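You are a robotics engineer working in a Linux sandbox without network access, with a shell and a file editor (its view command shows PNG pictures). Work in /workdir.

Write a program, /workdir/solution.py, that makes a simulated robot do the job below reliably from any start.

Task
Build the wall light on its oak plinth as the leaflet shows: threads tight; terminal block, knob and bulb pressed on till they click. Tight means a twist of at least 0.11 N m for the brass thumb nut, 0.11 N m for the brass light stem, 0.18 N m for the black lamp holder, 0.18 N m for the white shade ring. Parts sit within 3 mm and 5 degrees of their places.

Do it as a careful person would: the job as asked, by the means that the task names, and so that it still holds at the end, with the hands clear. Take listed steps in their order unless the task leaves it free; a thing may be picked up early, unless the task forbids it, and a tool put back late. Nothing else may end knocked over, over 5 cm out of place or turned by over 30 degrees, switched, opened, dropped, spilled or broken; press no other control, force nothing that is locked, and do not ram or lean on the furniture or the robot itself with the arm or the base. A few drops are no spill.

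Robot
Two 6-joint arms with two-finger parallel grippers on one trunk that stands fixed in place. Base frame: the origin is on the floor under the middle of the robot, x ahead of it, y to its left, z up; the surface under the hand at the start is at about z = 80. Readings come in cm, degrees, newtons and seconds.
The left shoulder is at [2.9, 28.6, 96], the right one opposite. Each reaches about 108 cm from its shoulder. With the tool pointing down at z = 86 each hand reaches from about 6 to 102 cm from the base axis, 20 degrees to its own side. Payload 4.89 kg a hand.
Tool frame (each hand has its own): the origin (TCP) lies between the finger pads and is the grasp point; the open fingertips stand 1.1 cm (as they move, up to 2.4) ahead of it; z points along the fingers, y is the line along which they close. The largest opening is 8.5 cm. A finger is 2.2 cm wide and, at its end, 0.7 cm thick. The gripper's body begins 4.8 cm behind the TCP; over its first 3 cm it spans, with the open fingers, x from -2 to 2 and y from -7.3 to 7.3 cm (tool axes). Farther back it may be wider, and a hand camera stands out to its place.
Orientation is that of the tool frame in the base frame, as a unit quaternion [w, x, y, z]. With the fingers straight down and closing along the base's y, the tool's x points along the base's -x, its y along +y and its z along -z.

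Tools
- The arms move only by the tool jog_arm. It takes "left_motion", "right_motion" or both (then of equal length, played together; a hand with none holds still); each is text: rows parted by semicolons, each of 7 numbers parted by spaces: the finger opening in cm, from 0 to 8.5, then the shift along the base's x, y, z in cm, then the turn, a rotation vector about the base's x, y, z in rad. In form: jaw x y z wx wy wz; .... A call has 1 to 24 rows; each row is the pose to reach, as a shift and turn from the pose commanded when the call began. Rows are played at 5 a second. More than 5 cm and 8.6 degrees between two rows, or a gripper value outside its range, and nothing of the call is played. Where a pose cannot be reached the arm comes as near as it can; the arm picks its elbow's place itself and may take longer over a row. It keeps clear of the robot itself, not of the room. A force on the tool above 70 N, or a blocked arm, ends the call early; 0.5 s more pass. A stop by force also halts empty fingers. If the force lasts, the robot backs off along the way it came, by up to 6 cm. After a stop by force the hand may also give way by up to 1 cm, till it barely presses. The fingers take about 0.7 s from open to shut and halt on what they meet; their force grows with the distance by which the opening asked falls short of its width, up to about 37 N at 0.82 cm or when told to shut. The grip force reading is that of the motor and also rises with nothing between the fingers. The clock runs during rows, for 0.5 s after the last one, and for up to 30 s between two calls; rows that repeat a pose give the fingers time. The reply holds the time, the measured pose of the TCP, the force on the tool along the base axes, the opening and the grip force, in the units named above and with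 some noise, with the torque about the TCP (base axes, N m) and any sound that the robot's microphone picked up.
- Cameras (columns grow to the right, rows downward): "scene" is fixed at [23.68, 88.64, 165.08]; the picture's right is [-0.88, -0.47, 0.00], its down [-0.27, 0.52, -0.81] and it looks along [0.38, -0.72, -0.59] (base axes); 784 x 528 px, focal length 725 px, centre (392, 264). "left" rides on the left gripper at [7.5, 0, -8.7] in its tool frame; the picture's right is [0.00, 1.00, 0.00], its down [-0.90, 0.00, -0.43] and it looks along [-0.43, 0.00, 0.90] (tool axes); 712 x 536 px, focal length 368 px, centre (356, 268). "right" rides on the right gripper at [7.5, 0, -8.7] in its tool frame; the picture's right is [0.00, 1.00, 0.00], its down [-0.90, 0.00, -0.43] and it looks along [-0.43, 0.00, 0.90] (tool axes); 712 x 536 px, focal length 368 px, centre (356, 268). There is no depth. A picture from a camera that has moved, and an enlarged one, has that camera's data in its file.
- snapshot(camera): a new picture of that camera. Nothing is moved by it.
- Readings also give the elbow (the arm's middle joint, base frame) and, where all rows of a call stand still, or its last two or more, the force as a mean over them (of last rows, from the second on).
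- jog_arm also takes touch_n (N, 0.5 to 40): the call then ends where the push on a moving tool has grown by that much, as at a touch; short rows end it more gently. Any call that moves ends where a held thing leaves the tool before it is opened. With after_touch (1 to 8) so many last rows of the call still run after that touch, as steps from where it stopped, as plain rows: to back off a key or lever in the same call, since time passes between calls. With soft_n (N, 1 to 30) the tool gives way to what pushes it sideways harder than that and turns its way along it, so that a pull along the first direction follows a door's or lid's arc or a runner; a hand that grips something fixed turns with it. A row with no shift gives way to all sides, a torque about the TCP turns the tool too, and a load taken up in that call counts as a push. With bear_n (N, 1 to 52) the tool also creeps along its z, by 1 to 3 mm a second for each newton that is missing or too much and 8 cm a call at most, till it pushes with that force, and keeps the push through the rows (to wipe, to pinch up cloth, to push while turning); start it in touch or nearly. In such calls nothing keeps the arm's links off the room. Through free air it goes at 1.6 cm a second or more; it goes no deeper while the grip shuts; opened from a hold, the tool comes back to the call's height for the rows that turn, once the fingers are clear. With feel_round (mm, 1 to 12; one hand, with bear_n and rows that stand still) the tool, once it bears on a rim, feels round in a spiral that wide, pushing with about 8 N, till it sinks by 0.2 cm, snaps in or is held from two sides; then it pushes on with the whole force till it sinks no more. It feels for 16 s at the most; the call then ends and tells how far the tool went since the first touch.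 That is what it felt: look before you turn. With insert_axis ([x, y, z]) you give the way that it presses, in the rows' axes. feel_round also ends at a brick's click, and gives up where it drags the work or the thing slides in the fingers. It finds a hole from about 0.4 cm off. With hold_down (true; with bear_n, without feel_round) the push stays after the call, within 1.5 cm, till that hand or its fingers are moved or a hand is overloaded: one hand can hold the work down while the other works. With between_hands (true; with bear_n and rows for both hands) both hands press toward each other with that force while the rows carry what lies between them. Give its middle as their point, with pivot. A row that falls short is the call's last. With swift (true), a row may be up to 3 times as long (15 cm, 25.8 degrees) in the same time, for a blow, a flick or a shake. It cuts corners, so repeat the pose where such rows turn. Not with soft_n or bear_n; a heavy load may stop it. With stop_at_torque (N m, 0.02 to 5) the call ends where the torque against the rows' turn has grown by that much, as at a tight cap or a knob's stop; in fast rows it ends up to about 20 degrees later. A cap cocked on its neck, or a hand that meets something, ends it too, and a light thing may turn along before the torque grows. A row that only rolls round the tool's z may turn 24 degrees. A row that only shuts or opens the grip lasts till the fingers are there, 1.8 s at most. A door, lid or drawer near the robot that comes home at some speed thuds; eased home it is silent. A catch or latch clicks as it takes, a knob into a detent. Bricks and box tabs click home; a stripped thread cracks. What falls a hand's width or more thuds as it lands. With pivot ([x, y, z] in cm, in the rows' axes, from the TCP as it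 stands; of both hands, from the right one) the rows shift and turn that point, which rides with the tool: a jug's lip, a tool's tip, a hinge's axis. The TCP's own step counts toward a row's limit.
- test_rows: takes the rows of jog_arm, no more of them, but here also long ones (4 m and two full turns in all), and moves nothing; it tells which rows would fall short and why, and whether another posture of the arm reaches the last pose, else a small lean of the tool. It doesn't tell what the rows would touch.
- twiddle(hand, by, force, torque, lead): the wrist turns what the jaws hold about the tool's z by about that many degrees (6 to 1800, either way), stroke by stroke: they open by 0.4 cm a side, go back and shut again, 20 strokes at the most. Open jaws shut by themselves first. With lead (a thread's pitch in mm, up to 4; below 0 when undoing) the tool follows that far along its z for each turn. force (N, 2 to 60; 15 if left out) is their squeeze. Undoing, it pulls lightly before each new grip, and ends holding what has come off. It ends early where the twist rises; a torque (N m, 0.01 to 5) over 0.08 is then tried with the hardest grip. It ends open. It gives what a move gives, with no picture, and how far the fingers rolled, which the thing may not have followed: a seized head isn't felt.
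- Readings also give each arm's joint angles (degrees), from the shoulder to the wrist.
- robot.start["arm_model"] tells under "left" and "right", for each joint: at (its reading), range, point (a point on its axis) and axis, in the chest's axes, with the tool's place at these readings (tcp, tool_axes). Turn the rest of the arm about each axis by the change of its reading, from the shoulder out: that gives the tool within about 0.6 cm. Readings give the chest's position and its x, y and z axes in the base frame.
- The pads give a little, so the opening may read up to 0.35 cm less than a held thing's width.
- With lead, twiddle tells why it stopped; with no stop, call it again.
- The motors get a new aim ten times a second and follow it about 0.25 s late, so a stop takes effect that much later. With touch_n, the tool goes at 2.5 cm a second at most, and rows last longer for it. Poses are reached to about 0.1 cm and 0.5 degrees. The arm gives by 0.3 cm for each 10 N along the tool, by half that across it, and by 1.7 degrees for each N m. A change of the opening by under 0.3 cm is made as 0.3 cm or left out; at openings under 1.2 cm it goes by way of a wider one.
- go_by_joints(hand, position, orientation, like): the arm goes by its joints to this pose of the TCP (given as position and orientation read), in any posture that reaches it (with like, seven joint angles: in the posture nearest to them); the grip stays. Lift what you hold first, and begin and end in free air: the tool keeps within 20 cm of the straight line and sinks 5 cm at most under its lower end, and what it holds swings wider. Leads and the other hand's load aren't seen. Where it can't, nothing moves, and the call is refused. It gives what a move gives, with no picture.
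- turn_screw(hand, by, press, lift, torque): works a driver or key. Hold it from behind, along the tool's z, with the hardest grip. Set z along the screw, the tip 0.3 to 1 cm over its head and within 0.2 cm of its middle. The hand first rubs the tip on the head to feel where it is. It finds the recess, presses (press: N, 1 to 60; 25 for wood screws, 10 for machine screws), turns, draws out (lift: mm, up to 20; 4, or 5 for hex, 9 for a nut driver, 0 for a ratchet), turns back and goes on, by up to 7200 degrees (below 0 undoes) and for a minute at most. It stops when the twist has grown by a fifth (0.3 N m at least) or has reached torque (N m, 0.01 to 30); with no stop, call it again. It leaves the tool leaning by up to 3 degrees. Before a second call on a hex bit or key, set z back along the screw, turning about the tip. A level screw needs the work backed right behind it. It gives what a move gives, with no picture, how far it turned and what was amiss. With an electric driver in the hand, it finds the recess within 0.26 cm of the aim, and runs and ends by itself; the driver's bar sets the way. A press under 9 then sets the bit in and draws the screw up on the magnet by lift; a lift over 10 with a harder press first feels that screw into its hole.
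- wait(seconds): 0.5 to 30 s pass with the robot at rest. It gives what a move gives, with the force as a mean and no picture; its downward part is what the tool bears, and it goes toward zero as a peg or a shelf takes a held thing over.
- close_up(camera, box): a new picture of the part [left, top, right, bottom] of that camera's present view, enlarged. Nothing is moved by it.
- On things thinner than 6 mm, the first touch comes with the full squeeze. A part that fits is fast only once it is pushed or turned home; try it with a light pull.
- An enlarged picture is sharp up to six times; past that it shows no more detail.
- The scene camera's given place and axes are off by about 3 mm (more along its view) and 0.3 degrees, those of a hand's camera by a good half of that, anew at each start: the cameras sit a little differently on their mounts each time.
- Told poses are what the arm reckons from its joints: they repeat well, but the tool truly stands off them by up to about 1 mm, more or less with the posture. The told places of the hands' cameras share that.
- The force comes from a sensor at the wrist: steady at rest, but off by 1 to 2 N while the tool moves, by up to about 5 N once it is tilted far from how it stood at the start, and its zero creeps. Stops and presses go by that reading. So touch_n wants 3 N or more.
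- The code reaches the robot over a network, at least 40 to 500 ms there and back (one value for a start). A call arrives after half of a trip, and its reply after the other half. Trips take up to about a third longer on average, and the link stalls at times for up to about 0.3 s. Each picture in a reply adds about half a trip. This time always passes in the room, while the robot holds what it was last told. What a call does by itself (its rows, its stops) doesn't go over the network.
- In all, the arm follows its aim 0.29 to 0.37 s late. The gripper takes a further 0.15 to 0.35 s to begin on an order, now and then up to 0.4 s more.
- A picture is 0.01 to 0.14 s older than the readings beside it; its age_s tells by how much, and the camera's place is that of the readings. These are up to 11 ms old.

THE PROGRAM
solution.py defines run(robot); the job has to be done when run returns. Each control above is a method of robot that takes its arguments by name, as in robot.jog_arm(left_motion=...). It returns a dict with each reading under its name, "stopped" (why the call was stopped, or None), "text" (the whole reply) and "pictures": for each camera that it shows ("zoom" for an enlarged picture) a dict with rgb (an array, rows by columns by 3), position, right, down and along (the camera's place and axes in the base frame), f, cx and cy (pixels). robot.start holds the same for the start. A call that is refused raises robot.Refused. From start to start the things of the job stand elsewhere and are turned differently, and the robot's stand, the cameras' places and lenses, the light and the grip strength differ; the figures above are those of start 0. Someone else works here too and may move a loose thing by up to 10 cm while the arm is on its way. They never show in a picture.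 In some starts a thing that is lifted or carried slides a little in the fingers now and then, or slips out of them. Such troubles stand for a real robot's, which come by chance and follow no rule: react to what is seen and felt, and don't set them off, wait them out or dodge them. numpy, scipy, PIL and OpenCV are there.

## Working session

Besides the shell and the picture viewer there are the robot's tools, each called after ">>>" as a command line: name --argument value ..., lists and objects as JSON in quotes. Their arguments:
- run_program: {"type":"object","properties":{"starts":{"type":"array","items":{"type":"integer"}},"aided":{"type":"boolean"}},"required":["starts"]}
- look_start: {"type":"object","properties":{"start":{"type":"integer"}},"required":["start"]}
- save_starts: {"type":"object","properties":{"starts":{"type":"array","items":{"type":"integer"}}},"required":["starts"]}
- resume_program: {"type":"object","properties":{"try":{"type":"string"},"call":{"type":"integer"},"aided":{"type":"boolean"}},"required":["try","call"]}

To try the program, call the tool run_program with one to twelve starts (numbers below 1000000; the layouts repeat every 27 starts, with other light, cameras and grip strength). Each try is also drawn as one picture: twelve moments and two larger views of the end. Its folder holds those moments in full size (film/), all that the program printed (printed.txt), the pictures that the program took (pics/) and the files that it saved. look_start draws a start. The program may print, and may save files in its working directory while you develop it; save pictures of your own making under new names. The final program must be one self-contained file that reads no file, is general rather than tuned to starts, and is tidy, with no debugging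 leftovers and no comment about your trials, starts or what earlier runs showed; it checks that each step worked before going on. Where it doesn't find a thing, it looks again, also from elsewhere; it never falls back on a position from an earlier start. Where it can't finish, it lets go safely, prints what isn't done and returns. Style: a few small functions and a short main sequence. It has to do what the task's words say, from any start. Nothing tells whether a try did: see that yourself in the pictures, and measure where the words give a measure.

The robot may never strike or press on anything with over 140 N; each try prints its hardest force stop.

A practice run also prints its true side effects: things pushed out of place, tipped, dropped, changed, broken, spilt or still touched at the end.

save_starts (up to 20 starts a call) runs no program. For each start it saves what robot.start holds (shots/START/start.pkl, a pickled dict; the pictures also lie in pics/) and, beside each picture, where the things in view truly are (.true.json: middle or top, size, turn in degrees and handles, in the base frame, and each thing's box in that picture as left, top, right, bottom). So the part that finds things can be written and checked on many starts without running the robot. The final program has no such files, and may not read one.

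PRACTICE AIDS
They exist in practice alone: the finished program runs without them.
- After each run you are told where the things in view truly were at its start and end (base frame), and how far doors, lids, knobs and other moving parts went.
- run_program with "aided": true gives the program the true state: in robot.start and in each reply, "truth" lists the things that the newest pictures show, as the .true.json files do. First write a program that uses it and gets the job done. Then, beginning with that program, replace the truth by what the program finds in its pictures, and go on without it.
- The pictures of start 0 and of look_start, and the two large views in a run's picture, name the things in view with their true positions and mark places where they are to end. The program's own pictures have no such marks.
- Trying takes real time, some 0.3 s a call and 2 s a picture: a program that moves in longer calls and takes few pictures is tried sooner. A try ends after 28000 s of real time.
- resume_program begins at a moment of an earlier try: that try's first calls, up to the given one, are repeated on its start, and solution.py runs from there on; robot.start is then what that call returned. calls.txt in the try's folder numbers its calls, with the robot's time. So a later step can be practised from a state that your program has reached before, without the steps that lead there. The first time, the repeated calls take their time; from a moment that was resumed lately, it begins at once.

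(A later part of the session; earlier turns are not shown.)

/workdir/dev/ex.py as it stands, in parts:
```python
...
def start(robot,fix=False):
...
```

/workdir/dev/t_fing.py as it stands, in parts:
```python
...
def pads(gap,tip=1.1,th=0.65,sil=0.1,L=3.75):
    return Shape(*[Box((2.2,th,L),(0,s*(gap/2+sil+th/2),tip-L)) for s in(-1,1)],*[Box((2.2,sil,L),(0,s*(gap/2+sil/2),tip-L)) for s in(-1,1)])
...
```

View /tmp/s.png

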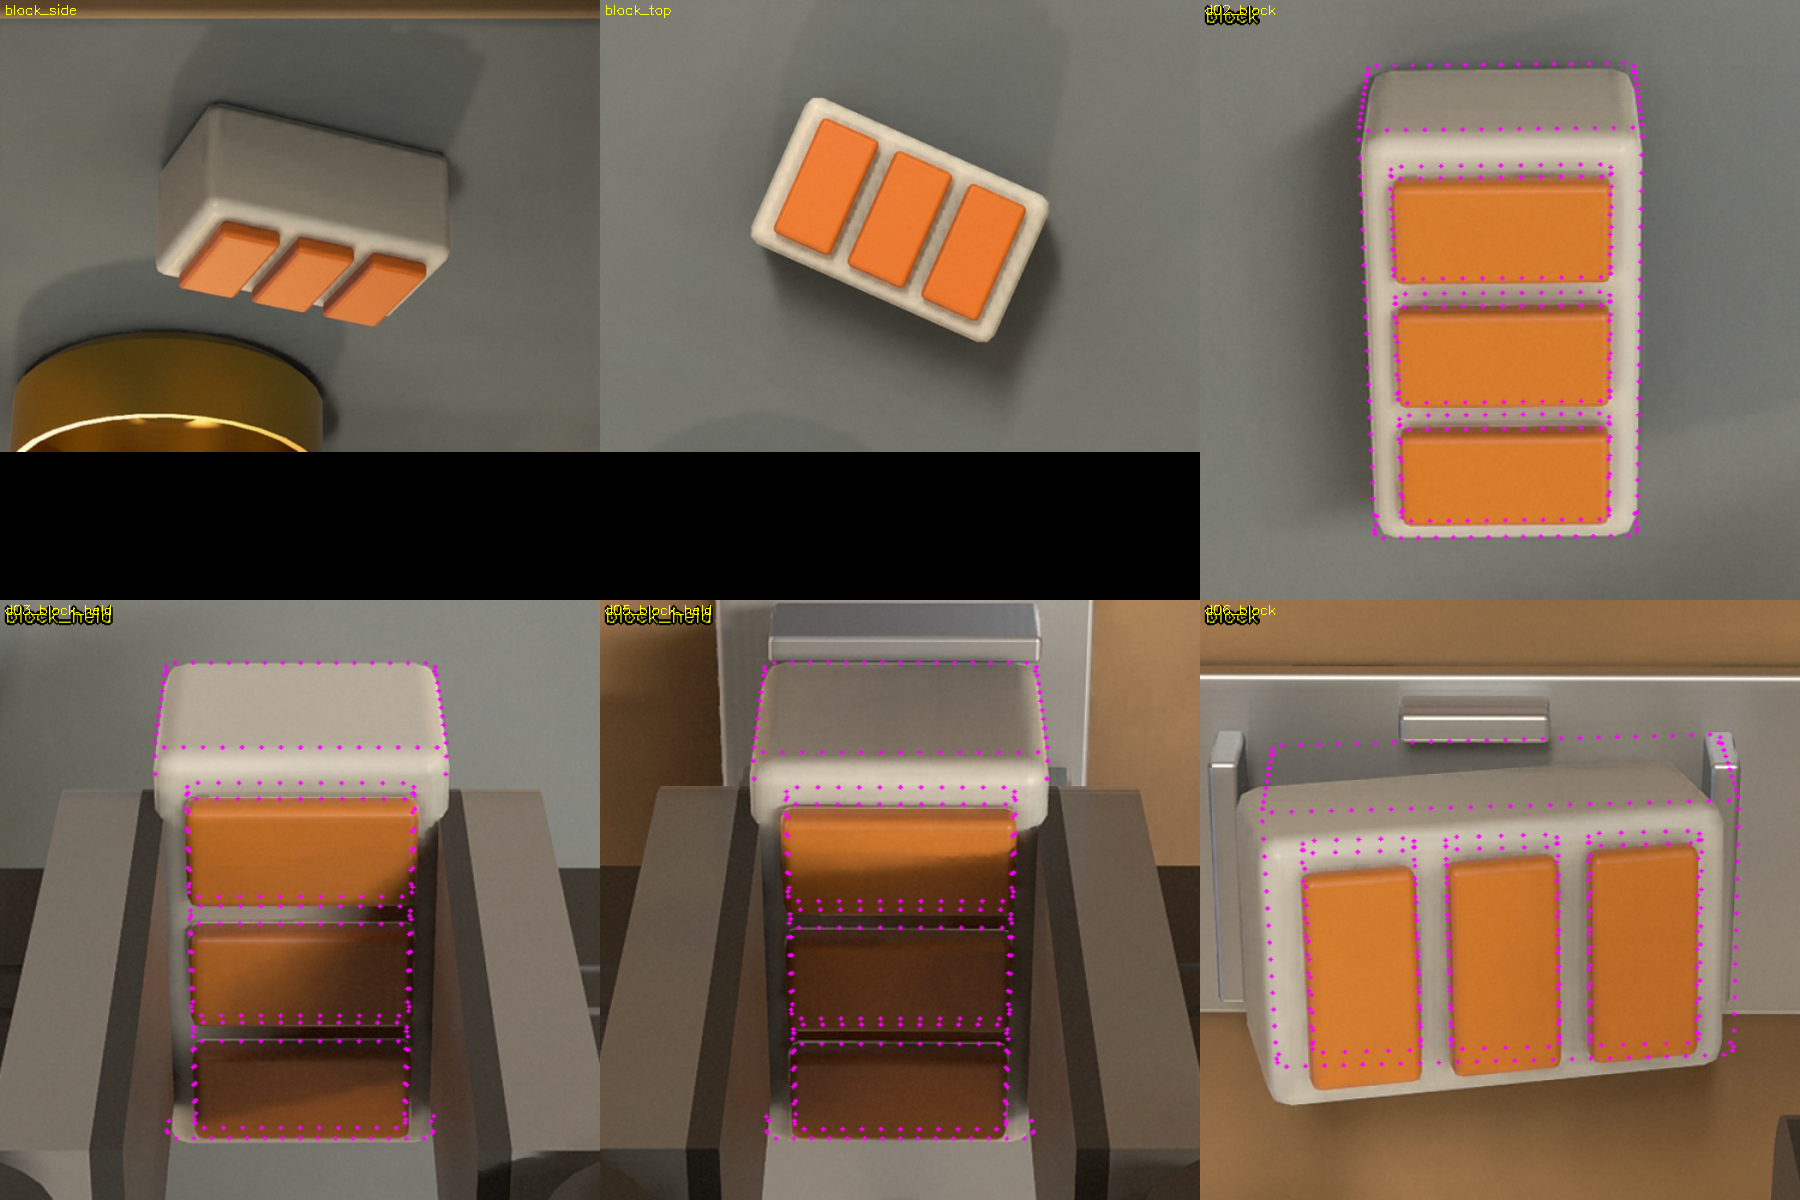

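```bash
cd /workdir/dev; mkdir -p old; cp p*.py old/; 
cat > p1_geometry.py <<'E'
"""Builds the wall light on its oak plinth.

Lengths are in cm and angles in degrees. A pose is a 4 x 4 matrix; a part's own frame has
its origin in the middle of its foot and z along its axis.
"""
import itertools
from collections import namedtuple

import cv2
import numpy as np
from scipy import ndimage
from scipy.linalg import block_diag
from scipy.spatial import cKDTree
from scipy.spatial.transform import Rotation

TABLE = 80.0


class Mishap(Exception):
    """Something went wrong that a new attempt may mend."""


# ---------------------------------------------------------------- poses

X, Y, Z = np.eye(3)


def unit(v):
    return v / np.maximum(np.linalg.norm(v, axis=-1, keepdims=True), 1e-9)


def pose(place=(0, 0, 0), axes=np.eye(3)):
    out = np.eye(4)
    out[:3, :3], out[:3, 3] = axes, place
    return out


def turn(axis, degrees):
    return pose(axes=Rotation.from_rotvec(np.multiply(axis, np.radians(degrees))).as_matrix())


def inv(frame):
    return np.linalg.inv(frame)


def carry(frame, points):
    return np.asarray(points, float) @ frame[:3, :3].T + frame[:3, 3]


def shifted(frame, by):
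    return pose(by) @ frame


def turned(frame, about, axis, degrees):
    return pose(about) @ turn(axis, degrees) @ shifted(frame, -about)


def angle(a, b):
    return np.degrees(np.arccos(np.clip(unit(a) @ unit(b), -1, 1)))


def heading(v):
    return np.degrees(np.arctan2(v[1], v[0]))


def apart(a, b):
    """The distance and the angle between two poses."""
    miss = inv(a) @ b
    return np.linalg.norm(miss[:3, 3]), np.degrees(np.arccos(np.clip(np.trace(miss) / 2 - 1, -1, 1)))
E
cat > p2_shapes.py <<'E'
from p1_geometry import *
# ---------------------------------------------------------------- shapes


def line_points(a, b):
    """Points along an edge, and the piece of it that each stands for."""
    count = int(np.clip(np.linalg.norm(b - a) / 0.12, 2, 30))
    return a + (np.arange(count)[:, None] + 0.5) / count * (b - a), np.tile((b - a) / count, (count, 1))


def circle_points(centre, radius, normal=Z):
    count = int(np.clip(2 * np.pi * radius / 0.12, 16, 90))
    t = np.linspace(0, 2 * np.pi, count, endpoint=False)[:, None]
    u = unit(np.cross(normal, X if abs(normal[0]) < 0.9 else Y))
    v = np.cross(normal, u)
    return centre + radius * (np.cos(t) * u + np.sin(t) * v), (np.cos(t) * v - np.sin(t) * u) * 2 * np.pi * radius / count


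class Turned:
    """A solid of revolution; its (radius, height) outline runs from the foot's middle to the top's."""

    def __init__(self, outline, at=(0, 0, 0)):
        self.outline, self.at = np.array(outline, float), np.array(at, float)
        radius, height = self.outline.max(0)
        self.low, self.high = self.at - [radius, radius, 0], self.at + [radius, radius, height]
        self.section = np.zeros((int(radius * 50) + 3, int(height * 50) + 3), np.uint8)
        cv2.fillPoly(self.section, [np.round(self.outline[:, ::-1] * 50 + [1, 0]).astype(np.int32)], 1)
        self.section = cv2.erode(self.section, np.ones((3, 3), np.uint8))
        self.rims = [circle_points(self.at + z * Z, r) for r, z in self.outline if r > 0]
        self.skin = np.vstack([circle_points(self.at + z * Z, r)[0][::2] for a, b in zip(self.outline, self.outline[1:])
                               for r, z in np.linspace(a, b, 2 + int(np.linalg.norm(b - a) / 0.4))])

    def holds(self, points):
        p = points - self.at
        r = np.minimum(np.hypot(p[..., 0], p[..., 1]) * 50 + 0.5, self.section.shape[0] - 1)
        z = np.clip(p[..., 2] * 50 + 1.5, 0, self.section.shape[1] - 1)
        return self.section[r.astype(int), z.astype(int)] > 0

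    def edges(self, eye):
        found, eye = list(self.rims), eye - self.at
        for (r0, z0), (r1, z1) in zip(self.outline, self.outline[1:]):
            if z1 - z0 > 0.15:
                cos = (r0 + (r1 - r0) / (z1 - z0) * (eye[2] - z0)) / max(np.hypot(*eye[:2]), 1e-6)
                for side in (-1, 1) if abs(cos) < 1 else ():
                    t = np.arctan2(eye[1], eye[0]) + side * np.arccos(cos)
                    out = np.array([np.cos(t), np.sin(t), 0])
                    found.append(line_points(self.at + r0 * out + z0 * Z, self.at + r1 * out + z1 * Z))
        return found


class Ball(Turned):
    def __init__(self, radius, centre):
        t = np.linspace(0, np.pi, 19)
        super().__init__(radius * np.column_stack([np.sin(t), 1 - np.cos(t)]), centre - radius * Z)
        self.radius, self.centre = radius, centre

    def edges(self, eye):
        sine, normal = self.radius / np.linalg.norm(eye - self.centre), unit(eye - self.centre)
        return [circle_points(self.centre + self.radius * sine * normal, self.radius * np.sqrt(1 - sine ** 2), normal)]


class Box:
    def __init__(self, size, at):
        self.low, self.high = np.subtract(at, np.multiply(size, [0.5, 0.5, 0])), np.add(at, np.multiply(size, [0.5, 0.5, 1]))
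        self.lines = [line_points(a, b) for a, b in itertools.combinations(corners(self), 2) if np.count_nonzero(a - b) == 1]

    @property
    def skin(self):
        grid = np.stack(np.meshgrid(*[np.linspace(a, b, 2 + int((b - a) / 0.4)) for a, b in zip(self.low, self.high)]), -1)
        return grid[~self.holds(grid)]

    def holds(self, points):
        return ((points > self.low + 0.02) & (points < self.high - 0.02)).all(-1)

    def edges(self, eye):
        return self.lines


class Marks:
    """Straight edges that hide nothing."""

    def __init__(self, ends):
        ends = np.array(ends, float)
        self.low, self.high, self.lines = ends.min((0, 1)), ends.max((0, 1)), [line_points(a, b) for a, b in ends]

    def holds(self, points):
        return np.zeros(points.shape[:-1], bool)

    def edges(self, eye):
        return self.lines


class Shape:
    """A rigid group of solids."""

    def __init__(self, *solids):
        self.solids = solids
        self.low, self.high = np.min([s.low for s in solids], 0), np.max([s.high for s in solids], 0)
        self.middle, self.size = (self.low + self.high) / 2, np.linalg.norm(self.high - self.low) / 2

    @functools.cached_property
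    def skin(self):
        return np.vstack([solid.skin for solid in self.solids])

    def hides(self, points, eye):
        """Which of the points this shape screens from the eye."""
        hidden, rays = np.zeros(len(points), bool), unit(eye - points) + 1e-9
        for solid in self.solids:
            a, b = (solid.low - points) / rays, (solid.high - points) / rays
            near, far = np.maximum(np.minimum(a, b).max(1), 0.03), np.maximum(a, b).min(1)
            test = np.flatnonzero((far > near) & ~hidden)
            steps = near[test, None] + (far - near)[test, None] * np.linspace(0.01, 0.99, 48)
            hidden[test] = solid.holds(points[test, None] + steps[..., None] * rays[test, None]).any(1)
        return hidden

    def edges(self, eye):
        """Points on the edges and outlines that the eye sees, and the pieces that they stand for."""
        points, pieces = map(np.vstack, zip(*[e for solid in self.solids for e in solid.edges(eye)]))
        seen = ~self.hides(points, eye)
        return points[seen], pieces[seen]


def corners(shape, margin=0.0):
    return np.array(list(itertools.product(*zip(shape.low - margin, shape.high + margin))))


# ---------------------------------------------------------------- the kit

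STUD, DIMMER, PLINTH_TOP = 3.6, -8.73, 3.1
SIGNS = list(itertools.product((-1, 1), repeat=2))
STUDS = [Turned([(0, 0), (0.25, 0), (0.25, 3.68), (0.15, 3.78), (0, 3.78)], (x, 0, 0)) for x in (-STUD, STUD)]
SHAPES = dict(
    block=Shape(Box((2.96, 1.8, 1.22), (0, 0, 0)), *[Box((0.64, 1.4, 0.18), (x, 0, 1.25)) for x in (-0.9, 0, 0.9)]),
    rose=Shape(Turned([(0, 0), (5.5, 0), (5.5, 2.28), (5.2, 2.6), (1.2, 2.6), (1.2, 3.97), (0.48, 3.97), (0.48, 4.75), (0.4, 5), (0, 5)]),
               *[Turned([(0, 0), (0.32, 0), (0, 0.01)], (x, 0, 2.6)) for x in (-STUD, STUD)]),
    nut=Shape(Turned([(0, 1.2), (0.27, 1.2), (0.27, 0), (0.8, 0), (0.8, 1.4), (0.5, 1.7), (0, 1.7)])),
    knob=Shape(Turned([(0, 1.2), (0.32, 1.2), (0.32, 0), (1.4, 0), (1.4, 1.5), (1.2, 1.7), (0, 1.7)])),
    stem=Shape(Turned([(0, 1.1), (0.53, 1.1), (0.53, 0.1), (0.63, 0), (0.9, 0), (0.9, 5.48), (0.42, 5.48), (0.42, 6.7), (0, 6.7)])),
    cup=Shape(Turned([(0.55, 0), (2.2, 0.2), (2.2, 1.3), (2.09, 1.3), (2.09, 0.3), (0.55, 0.18)])),
    holder=Shape(Turned([(0, 1.1), (0.53, 1.1), (0.53, 0), (1.4, 0), (1.4, 2.2), (2, 2.2), (2, 2.5), (1.4, 2.5), (1.4, 4.2),
                         (1.25, 4.5), (0.91, 4.5), (0.8, 4.37), (0.8, 3.3), (0, 3.3)])),
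    shade=Shape(Turned([(1.47, 0), (7.02, 1.38), (7.2, 3), (7.06, 3), (6.9, 1.47), (1.47, 0.08)])),
    ring=Shape(Turned([(1.45, 0), (2.1, 0), (2.1, 1.1), (2, 1.2), (1.45, 1.2)])),
    bulb=Shape(Turned([(0, 0), (0.7, 0), (0.7, 1.2), (1.1, 1.2), (1.1, 2.2), (0, 2.2)]), Ball(2.25, 4.15 * Z)),
    bracket=Shape(Box((8.8, 2.6, 0.15), (0, 0, 0)), *STUDS, *[Box((0.16, 1.8, 0.6), (x, 0, 0.15)) for x in (-1.66, 1.66)],
                  *[Box((1.0, 0.16, 0.45), (0, y, 0.15)) for y in (-1.06, 1.06)]),
    shaft=Shape(Turned([(0, 0), (0.88, 0), (0.88, 0.3), (0.3, 0.3), (0.3, 1.4), (0.2, 1.5), (0, 1.5)])),
    plinth=Shape(Box((18, 13, 2.2), (-2.5, 0, -2.2)), Box((8.8, 2.6, 0.15), (0, 0, 0)),
                 *[Box((1, 4, 0.9), (9.6 * a - 2.5, 5.6 * b, -2.2)) for a, b in SIGNS],
                 *[Box((3, 1, 0.9), (7.6 * a - 2.5, 7.1 * b, -2.2)) for a, b in SIGNS]),
    board=Shape(Box((62, 28, 0.9), (-2.5, 0, -3.1)), Box((3, 3, 1.1), (-22.7, 9.45, -2.2)), Box((1, 1, 1.1), (24.55, 3.5, -2.2))),
)

# The lamp's frame lies on the plinth's top under the stem, with x pointing away from the dimmer.
PLACES = dict(board=(0, 0, 0), plinth=(0, 0, 0), bracket=(0, 0, 0), shaft=(DIMMER, 0, 0), block=(0, 0, 0.15), rose=(0, 0, 0),
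              nut1=(STUD, 0, 2.6), nut2=(-STUD, 0, 2.6), knob=(DIMMER, 0, 0.35), stem=(0, 0, 4.0), cup=(0, 0, 9.5),
              holder=(0, 0, 9.7), shade=(0, 0, 12.2), ring=(0, 0, 12.35), bulb=(0, 0, 12.95))
STEPS = "block", "rose", "nut1", "nut2", "knob", "stem", "cup", "holder", "shade", "ring", "bulb"

# width: between the fingers; tips: the fingertips' height over the foot in a grip from above;
# side: their height and their depth past the axis in a grip from the side; base: what the part goes on;
# entry, rest: the foot's height over its place where it meets the base, and where it stops unforced.
Part = namedtuple("Part", "width tips side base entry rest clicks pitch torque", defaults=(False, 0, 0))
PARTS = dict(
    block=Part(1.8, 0.6, (1.15, 0.4), "bracket", 0.6, 0.15, clicks=True),
    rose=Part(2.4, 2.8, None, "bracket", 3.8, 0),
    nut=Part(1.6, 0.6, (1.25, 0.15), "rose", 1.2, 0.45, pitch=0.08, torque=0.11),
    knob=Part(2.8, 0.5, (1.25, 0.5), "shaft", 1.15, 0.15, clicks=True),
    stem=Part(1.8, 2.8, (4.2, 0.3), "rose", 1.0, 0.35, pitch=0.1, torque=0.11),
    cup=Part(4.4, 0.35, (1.1, 0.5), "stem", 1.2, 0),
    holder=Part(2.8, 2.8, (3.8, 0.4), "stem", 1.0, 0.4, pitch=0.1, torque=0.18),
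    shade=Part(0.5, 1.7, None, "holder", 2.0, 0),
    ring=Part(4.2, 0.35, (1.1, 0.5), "holder", 1.85, 0.6, pitch=0.2, torque=0.18),
    bulb=Part(4.5, 3.0, (4.15, 1.1), "holder", 1.25, 0.15, clicks=True),
)
KEYED = "block", "rose", "bracket", "plinth"


def kind(label):
    return label.rstrip("12")
E
sed -i 's/^import itertools/import functools\nimport itertools/' p1_geometry.py
cat > p3_vision.py <<'E'
from p2_shapes import *
# ---------------------------------------------------------------- fitting shapes to pictures

Match = namedtuple("Match", "pose score length")


class View:
    """A picture, its camera's pose, and the shapes (with their poses) that may stand in the way."""

    def __init__(self, rgb, camera, f, centre, screens=()):
        self.rgb, self.camera, self.f, self.centre, self.screens = rgb, camera, f, np.asarray(centre), list(screens)
        self.eye, self.blurred = camera[:3, 3], {}

    def behind(self, screens):
        """The same view with more things in the way."""
        view = View(self.rgb, self.camera, self.f, self.centre, self.screens + screens)
        view.blurred = self.blurred
        return view

    def project(self, points):
        local = (points - self.eye) @ self.camera[:3, :3]
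        depth = np.maximum(local[..., 2], 1e-3)
        return self.centre + self.f * local[..., :2] / depth[..., None], depth

    def shows(self, points):
        pixels, depth = self.project(points)
        seen = (depth > 1) & (pixels > 2).all(-1) & (pixels < np.subtract(self.rgb.shape[1::-1], 3)).all(-1)
        for shape, frame in self.screens:
            seen[seen] = ~shape.hides(carry(inv(frame), points[seen]), carry(inv(frame), self.eye))
        return seen

    def edges(self, shape, frame):
        points, pieces = shape.edges(carry(inv(frame), self.eye))
        return carry(frame, points), pieces @ frame[:3, :3].T

    def sample(self, pixels, blur):
        """Brightness, redness and yellowness, on a log scale, at the pixels."""
        level = max(0, int(round(2 * np.log2(max(blur, 0.1) / 0.8))))
        if level not in self.blurred:
            r, g, b = np.log(cv2.GaussianBlur(self.rgb.astype(np.float32), (0, 0), 0.8 * 2 ** (level / 2)) + 20).transpose(2, 0, 1)
            self.blurred[level] = np.dstack([(r + g + b) / 3, r - g, (r + g) / 2 - b])
        return cv2.remap(self.blurred[level], pixels.astype(np.float32), None, cv2.INTER_LINEAR, borderMode=cv2.BORDER_REPLICATE)


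def edge_offsets(view, shape, frame, reach):
    """For each seen edge point: how it moves with the pose, the picture's edges nearby, their strengths, and its length."""
    points, pieces = view.edges(shape, frame)
    seen = view.shows(points)
    if seen.sum() < 8:
        return np.zeros((0, 6)), np.zeros((0, 4)), np.zeros((0, 4)), np.zeros((0, 1))
    points, pieces = points[seen], pieces[seen]
    pixels, depth = view.project(points)
    across = np.cross(pieces, unit(points - view.eye))
    length, across = np.linalg.norm(across, axis=1, keepdims=True), unit(across)
    way = unit((view.project(points + 0.1 * pieces)[0] - pixels)[:, ::-1] * [1, -1])
    scale = ((view.project(points + 0.01 * across)[0] - pixels) * way).sum(1) / 0.01
    step = max(reach / 12, 0.7 * np.median(depth) / view.f)
    offsets = np.arange(-14, 15) * step
    strip = view.sample(pixels[:, None] + (way * scale[:, None])[:, None] * offsets[:, None], 0.7 * step * np.median(abs(scale)))
    slope = np.linalg.norm(strip[:, 2:] - strip[:, :-2], axis=2)
    left, mid, right = slope[:, :-2], slope[:, 1:-1], slope[:, 2:]
    peaks = np.where((mid >= left) & (mid > right), mid, 0)
    places = offsets[2:-2] + step * np.clip(0.5 * (left - right) / np.minimum(left - 2 * mid + right, -1e-6), -0.5, 0.5)
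    best = np.argsort(-peaks, axis=1)[:, :4]
    peaks, places = np.take_along_axis(peaks, best, 1), np.take_along_axis(places, best, 1)
    growth = np.hstack([across, np.cross(points - carry(frame, shape.middle), across)])
    return growth, places, peaks ** 2 / (peaks ** 2 + 0.06 ** 2) * (0.6 + 0.4 * peaks / (peaks[:, :1] + 1e-6)), length


def fit(views, shape, guess, play, reach=0.5, finest=0.1, wobble=0.02):
    """The shape's pose near the guess, the share of its edges that the views confirm, and the length of those edges.

    The rows of play are the independent ways (shift in cm, turn in rad) by which the guess may be off;
    wobble is how far each camera may stand from its told place.
    """
    count, rng = len(play), np.random.default_rng(0)
    frame, drift = guess, np.zeros(count + 3 * len(views))
    for stage, reach in enumerate(np.geomspace(reach, finest, 1 + int(np.ceil(np.log(reach / finest) / np.log(2.2))))):
        found = [edge_offsets(v, shape, shifted(frame, wobble * d), reach) for v, d in zip(views, drift[count:].reshape(-1, 3))]
        growth, places, strength, length = map(np.vstack, zip(*found))
        if len(growth) < 20:
            return Match(guess, 0.0, 0.0)
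        growth = np.hstack([growth @ play.T, wobble * block_diag(*[f[0][:, :3] for f in found])])
        steps = rng.normal(size=(24 if stage == 0 else 8, len(drift))) * np.minimum(1, 0.4 * reach / (abs(growth).max(0) + 1e-9))
        steps[0], steps[:, count:] = 0, 0
        for width in np.geomspace(reach / 3.5, reach / 6, 6):
            miss = places - (steps @ growth.T)[..., None]
            match = strength * length / length.sum() * np.exp(-0.5 * (miss / width) ** 2)
            weight, pull = match.max(2), (match * miss).sum(2) / (match.sum(2) + 1e-12)
            stiffness = width ** 2 / 60
            normal = (growth.T * weight[:, None]) @ growth + stiffness * np.eye(len(drift))
            steps += np.linalg.solve(normal, ((weight * pull) @ growth - stiffness * (drift + steps))[..., None])[..., 0]
        best = np.argmax(weight.sum(1) - ((drift + steps) ** 2).sum(1) / 120)
        drift += steps[best]
        move, middle = steps[best, :count] @ play, carry(frame, shape.middle)
        frame = shifted(turned(frame, middle, move[3:], np.degrees(1)), move[:3])
    return Match(frame, weight[best].sum(), length.sum())


def freedom(shift, degrees, axes=np.eye(3), lever=np.zeros(3)):
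    """The play for fit: shifts along, and turns about, the three axes; the lever leads from the pivot to the shape's middle."""
    shifts, turns = axes.T * np.reshape(shift, (-1, 1)), axes.T * np.radians(np.reshape(degrees, (-1, 1)))
    rows = np.block([[shifts, np.zeros((3, 3))], [np.cross(turns, lever), turns]])
    return rows[rows.any(1)]


def edge_field(view, middle, step, half):
    """Edge strength in eight directions on a square of cells, step cm wide, and a function that tells a point's cell."""
    centre, depth = view.project(middle)
    cell = step * view.f / depth
    down, right = np.gradient(view.sample(centre + cell * np.mgrid[-half:half + 1, -half:half + 1].T, 0.6 * cell), axis=(0, 1))
    slopes = np.array([np.linalg.norm(np.cos(t) * down - np.sin(t) * right, axis=2) for t in np.arange(8) * np.pi / 8], np.float32)
    crisp = np.maximum(slopes - np.roll(slopes, 4, 0), 0) ** 2
    return crisp / (crisp + 0.035 ** 2), lambda points: (view.project(points)[0] - centre) / cell


def search(views, shape, attitudes, middle, span):
    """The shape in each attitude at its best place around the middle, the best first."""
    step = max(shape.size / 22, 0.07)
    shifts = np.mgrid[-span:span:step, -span:span:step, -span:span:2 * step].reshape(3, -1).T
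    roam, rim, fields, found = int(2 * span / step), int(1.7 * shape.size / step), [], []
    for view in views:
        field, cells = edge_field(view, middle, step, roam + rim)
        windows = np.lib.stride_tricks.sliding_window_view(field, (2 * roam + 1,) * 2, (1, 2))
        fields.append((view, windows, cells, np.clip(cells(middle + shifts) + roam, 0, 2 * roam).round().astype(int).T))
    for attitude in attitudes:
        frame, total, length = pose(middle) @ attitude @ pose(-shape.middle), 0, 1
        for view, windows, cells, (column, row) in fields:
            points, pieces = (a[::2] for a in view.edges(shape, frame))
            way = cells(points + pieces) - cells(points)
            x, y = np.clip(cells(points) + rim, 0, 2 * rim).round().astype(int).T
            lengths, directions = np.linalg.norm(way, axis=1), np.round(np.arctan2(way[:, 1], way[:, 0]) * 8 / np.pi).astype(int) % 8
            total = total + np.tensordot(lengths.astype(np.float32), windows[directions, y, x], 1)[row, column]
            length += lengths.sum()
        found.append(Match(shifted(frame, shifts[total.argmax()]), total.max() / length, length))
    return [match.pose for match in sorted(found, key=merit, reverse=True)]


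def merit(match):
    """Ranks rival poses: well confirmed edges count, and so does explaining more of them."""
    return (match.score - 0.15) * match.length ** 0.4


def attitudes(name, tilts):
    """Ways in which a thing may be turned as it rests."""
    spins = dict(plinth=range(0, 360, 8), rose=range(0, 180, 8), block=range(0, 180, 15)).get(name, [0])
    return [turn(Z, way) @ turn(Y, tilt) @ turn(Z, spin) for tilt in tilts for spin in (spins if tilt != 90 else {0, 90} & {*spins})
            for way in np.linspace(0, 360, max(1, round(24 * np.sin(np.radians(tilt)))), endpoint=False)]


def identify(views, name, middle, span, tilts, rivals=5, finest=0.1, wobble=0.02):
    """The best pose of a thing that lies within span of the middle, tilted about as much as one of the tilts."""
    shape, tried = SHAPES[name], []
    axes = [0, 2] if name in KEYED else [2]
    for frame in search(views, shape, attitudes(name, tilts), middle, span):
        if len(tried) < rivals and all(max(angle(frame[:3, k], other[:3, k]) for k in axes) > 22 for other in tried):
            tried.append(frame)
    swing = 8 * (len(tilts) > 1)
    return max((fit(views, shape, frame, freedom(0.4, (swing, swing, 8 * (name in KEYED)), frame[:3, :3]),
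                    max(shape.size / 7, 2.5 * finest), finest, wobble) for frame in tried), key=merit)
E
cat > p4_hand.py <<'E'
from p3_vision import *
# ---------------------------------------------------------------- the hands

OPEN, ROLL = 8.5, 160
DOWN = np.diag([-1.0, 1.0, -1.0, 1.0])
MOUNT = pose((7.5, 0, -8.7), np.column_stack([Y, unit(np.array([-0.903, 0, -0.43])), unit(np.array([-0.43, 0, 0.903]))]))


def fingertip(gap):
    """How far the fingertips stand ahead of the TCP."""
    return np.interp(gap, [0, 2.5, 4, 5.5, 7, 8.5], [2.42, 2.4, 2.26, 2.0, 1.63, 1.1])


def pad_marks(gap):
    """The edges of the finger pads that a hand's own camera sees."""
    tip, ends = fingertip(gap), []
    for side in (-1, 1):
        face, inner, outer, rear, front = *(side * (gap / 2 + d) for d in (0, 0.115, 0.64)), tip - 3.75, tip - 0.37
        ends += [[(1.1, y, rear), (1.1, y, front)] for y in (inner, outer)]
        ends += [[(1.1, inner, z), (1.1, outer, z)] for z in (rear, front)]
        ends += [[(-1.1, face, rear + 0.6), (-1.1, face, front)], [(-0.7, face, tip), (0.7, face, tip)]]
    return Shape(Marks(ends))


@functools.lru_cache(None)
def finger_screen(gap):
    """What the fingers and their links hide, a little enlarged."""
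    tip = fingertip(gap)
    return Shape(Box((4.6, 8, 4), (0, 0, -8.7)), *[box for side in (-1, 1) for box in (
        Box((2.3, 0.9, 3.9), (0, side * (gap / 2 + 0.4), tip - 3.85)),
        Box((1.8, 1.5, 3.2), (0, side * (gap / 2 + 0.8), tip - 4.0)),
        Box((4.0, 4.5, 6.0), (0, side * (gap / 2 + 2.2), tip - 9.7)))])


@functools.lru_cache(None)
def gripper_balls(gap):
    """Balls (x, y, z, radius) that fill the gripper and its camera."""
    tip, face = fingertip(gap), gap / 2
    finger = [(x, face + y, tip, 0) for x in (-1.1, 0, 1.1) for y in (0, 0.75)]
    finger += [(x, face + 0.4, tip - back, 0.4) for x in (-0.75, 0, 0.75) for back in (0.4, 1.1, 1.8)]
    finger += [(x, face + 0.8, tip - 2.7, 0.8) for x in (-0.4, 0.4)]
    finger += [(0, face + 1.4, tip - 4.2, 1.4), (0, face + 1.3, tip - 6, 2), (0, 4.8, -7.5, 2.1)]
    body = [(0, 0, -9.5, 3.9), (0, 0, -13, 3.9), (0, 0, -17, 4.4), (0, 0, -21, 5.2), (7, 0, -10.5, 2.8), (4.5, 0, -11.5, 2)]
    return np.vstack([finger, np.multiply(finger, [1, -1, 1, 1]), body])


class Hand:
    """One arm: its readings, kinematics, moves and camera. held is a part's label, hold the tool's pose in its frame."""

    def __init__(self, robot, side):
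        self.robot, self.side, self.sign = robot, side, 1 if side == "left" else -1
        self.shoulder, self.mount, self.whole = np.array([6, 42 * self.sign, 96]), MOUNT, robot.start["pictures"][side]
        self.rest = pose((45, 42 * self.sign, 116)) @ DOWN
        self.jaw, self.held, self.hold, self.clicked = OPEN, None, None, False
        self.read(robot.start)

    def read(self, reply, aim=None):
        w, *xyz = reply[self.side + "_orientation"]
        self.pose = pose(reply[self.side + "_position"], Rotation.from_quat([*xyz, w]).as_matrix())
        self.gap, self.twist = reply[self.side + "_finger_gap"], reply[self.side + "_moment"][2]
        self.aim = aim if aim is not None and np.less(apart(self.pose, aim), (0.1, 0.5)).all() else self.pose

    def joints(self, tool):
        """The wrist's middle, the far end of its link, the forearm's end, and the direction of the link."""
        wrist = carry(tool, -24.2 * Z)
        x, y, _ = wrist - self.shoulder
        way = np.arctan2(y, x) + self.sign * np.arcsin(13.4 / max(np.hypot(x, y), 13.4))
        side = np.array([-np.sin(way), np.cos(way), 0])
        link = unit(np.cross(tool[:3, 2], side))
        return wrist, wrist - 10 * link, wrist - 10 * link + 13.4 * self.sign * side, link

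    def slack(self, tool):
        """The reach that the arm has to spare at a tool pose."""
        return 81.7 - np.linalg.norm(self.joints(tool)[2] - self.shoulder)

    def roll(self, tool):
        link = self.joints(tool)[3]
        return np.degrees(np.arctan2(link @ tool[:3, 1], -link @ tool[:3, 0]))

    def reaches(self, *tools):
        return all(self.slack(tool) > 0.4 and abs(self.roll(tool)) < ROLL + 2 for tool in tools)

    def leaned(self, tool):
        """The pose, leaned outward just enough to come within reach."""
        axis = unit(np.cross(tool[:3, 3] - self.shoulder, Z))
        options = (turned(tool, tool[:3, 3], axis, lean) for lean in range(0, 40, 2))
        return next((option for option in options if self.slack(option) > 0.4), tool)

    def effort(self, tool):
        """A mild preference for poses near the present one."""
        rolls = self.roll(self.aim), self.roll(tool)
        swing = angle(self.aim[:3, 2], tool[:3, 2])
        return (abs(rolls[1] - rolls[0]) + abs(rolls[1]) / 3 + swing) / 100 + apart(self.aim, tool)[0] / 50

    def balls(self, tool, gap):
        """The middles and radii of balls that fill the gripper and the end of the arm."""
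        gripper, (wrist, link_end, forearm, _) = gripper_balls(round(gap, 1)), self.joints(tool)
        arm = [wrist, (wrist + link_end) / 2, link_end, (link_end + forearm) / 2, forearm, forearm + 10 * unit(self.shoulder - forearm)]
        return np.vstack([carry(tool, gripper[:, :3]), arm]), np.r_[gripper[:, 3], [6.0] * len(arm)]

    def line(self, start, goal, step=4.5):
        """Poses along the straight way, with the wrist rolling within its range."""
        rolls = self.roll(start), self.roll(goal)
        first, last = (p @ turn(Z, -roll) for p, roll in zip((start, goal), rolls))
        swing = Rotation.from_matrix(last[:3, :3] @ first[:3, :3].T).as_rotvec()
        shift, roll = goal[:3, 3] - start[:3, 3], rolls[1] - rolls[0]
        spin = max(np.linalg.norm(np.degrees(swing) + roll * p[:3, 2]) for p in (start, goal))
        count = int(np.ceil(max(np.linalg.norm(shift) / step, spin / 8, 1)))
        return [pose(start[:3, 3] + t * shift, Rotation.from_rotvec(t * swing).as_matrix() @ first[:3, :3]) @ turn(Z, rolls[0] + t * roll)
                for t in np.arange(1, count + 1) / count]

    def play(self, poses, jaw=None, **options):
        """Runs through the poses; tells whether it got to the end without a stop."""
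        self.jaw = self.jaw if jaw is None else min(jaw, OPEN)
        for first in range(0, len(poses), 24):
            batch = poses[first:first + 24]
            rows = [[self.jaw, *(p[:3, 3] - self.aim[:3, 3]), *Rotation.from_matrix(p[:3, :3] @ self.aim[:3, :3].T).as_rotvec()] for p in batch]
            text = "; ".join(" ".join(f"{value:.4f}" for value in row) for row in rows)
            reply = self.robot.jog_arm(**{self.side + "_motion": text}, **options)
            self.read(reply, None if reply["stopped"] else batch[-1])
            self.clicked |= "snap" in reply["text"]
            if self.held and self.gap < PARTS[kind(self.held)].width / 2:
                raise Mishap("it slipped out of the fingers")
            if reply["stopped"]:
                return False
        return True

    def move(self, goal, jaw=None, step=4.5, settle=2, **options):
        return self.play(self.line(self.aim, goal, step) + [goal] * settle, jaw, **options)

    def grip(self, jaw):
        self.play([self.aim], jaw)

    def view(self, picture, tool=None):
        tool = self.pose if tool is None else tool
        centre = picture["cx"] - 0.5, picture["cy"] - 0.5
        return View(picture["rgb"], tool @ self.mount, picture["f"], centre, [(finger_screen(round(self.gap, 1)), tool)])

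    def snapshot(self):
        return self.view(self.robot.snapshot(camera=self.side)["pictures"][self.side])

    def close_up(self, points):
        """An enlarged picture that shows the points."""
        size = np.array(self.whole["rgb"].shape[1::-1])
        pixels = np.clip(self.view(self.whole).project(points)[0], 0, size)
        half = size / 2 * np.clip((np.ptp(pixels, axis=0) / size).max(), 1 / 6, 1)
        middle = np.clip((pixels.min(0) + pixels.max(0)) / 2, half, size - half)
        box = np.round([*(middle - half), *(middle + half)]).astype(int).tolist()
        return self.view(self.robot.close_up(camera=self.side, box=box)["pictures"]["zoom"])

    def calibrate(self):
        """Finds the camera's place on its mount from where it sees the finger pads."""
        marks = pad_marks(self.gap)
        view = self.close_up(carry(self.pose, corners(marks, 0.6)))
        view.screens = []
        match = fit([view], marks, self.pose, freedom(0.3, 0), 0.6, 0.06)
        if match.score > 0.35:
            self.mount = inv(match.pose) @ self.pose @ self.mount
E
python3 -c "
from p4_hand import *
for n,s in SHAPES.items(): print(n,len(s.skin),round(s.size,2))"
```

```text
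block 276 1.87
rose 1906 8.17
nut 276 1.42
knob 461 2.15
stem 650 3.58
cup 812 3.18
holder 1319 3.61
shade 2011 10.29
ring 526 3.03
bulb 1574 4.51
bracket 776 4.96
shaft 210 1.45
plinth 5442 12.69
board 23798 34.03
```

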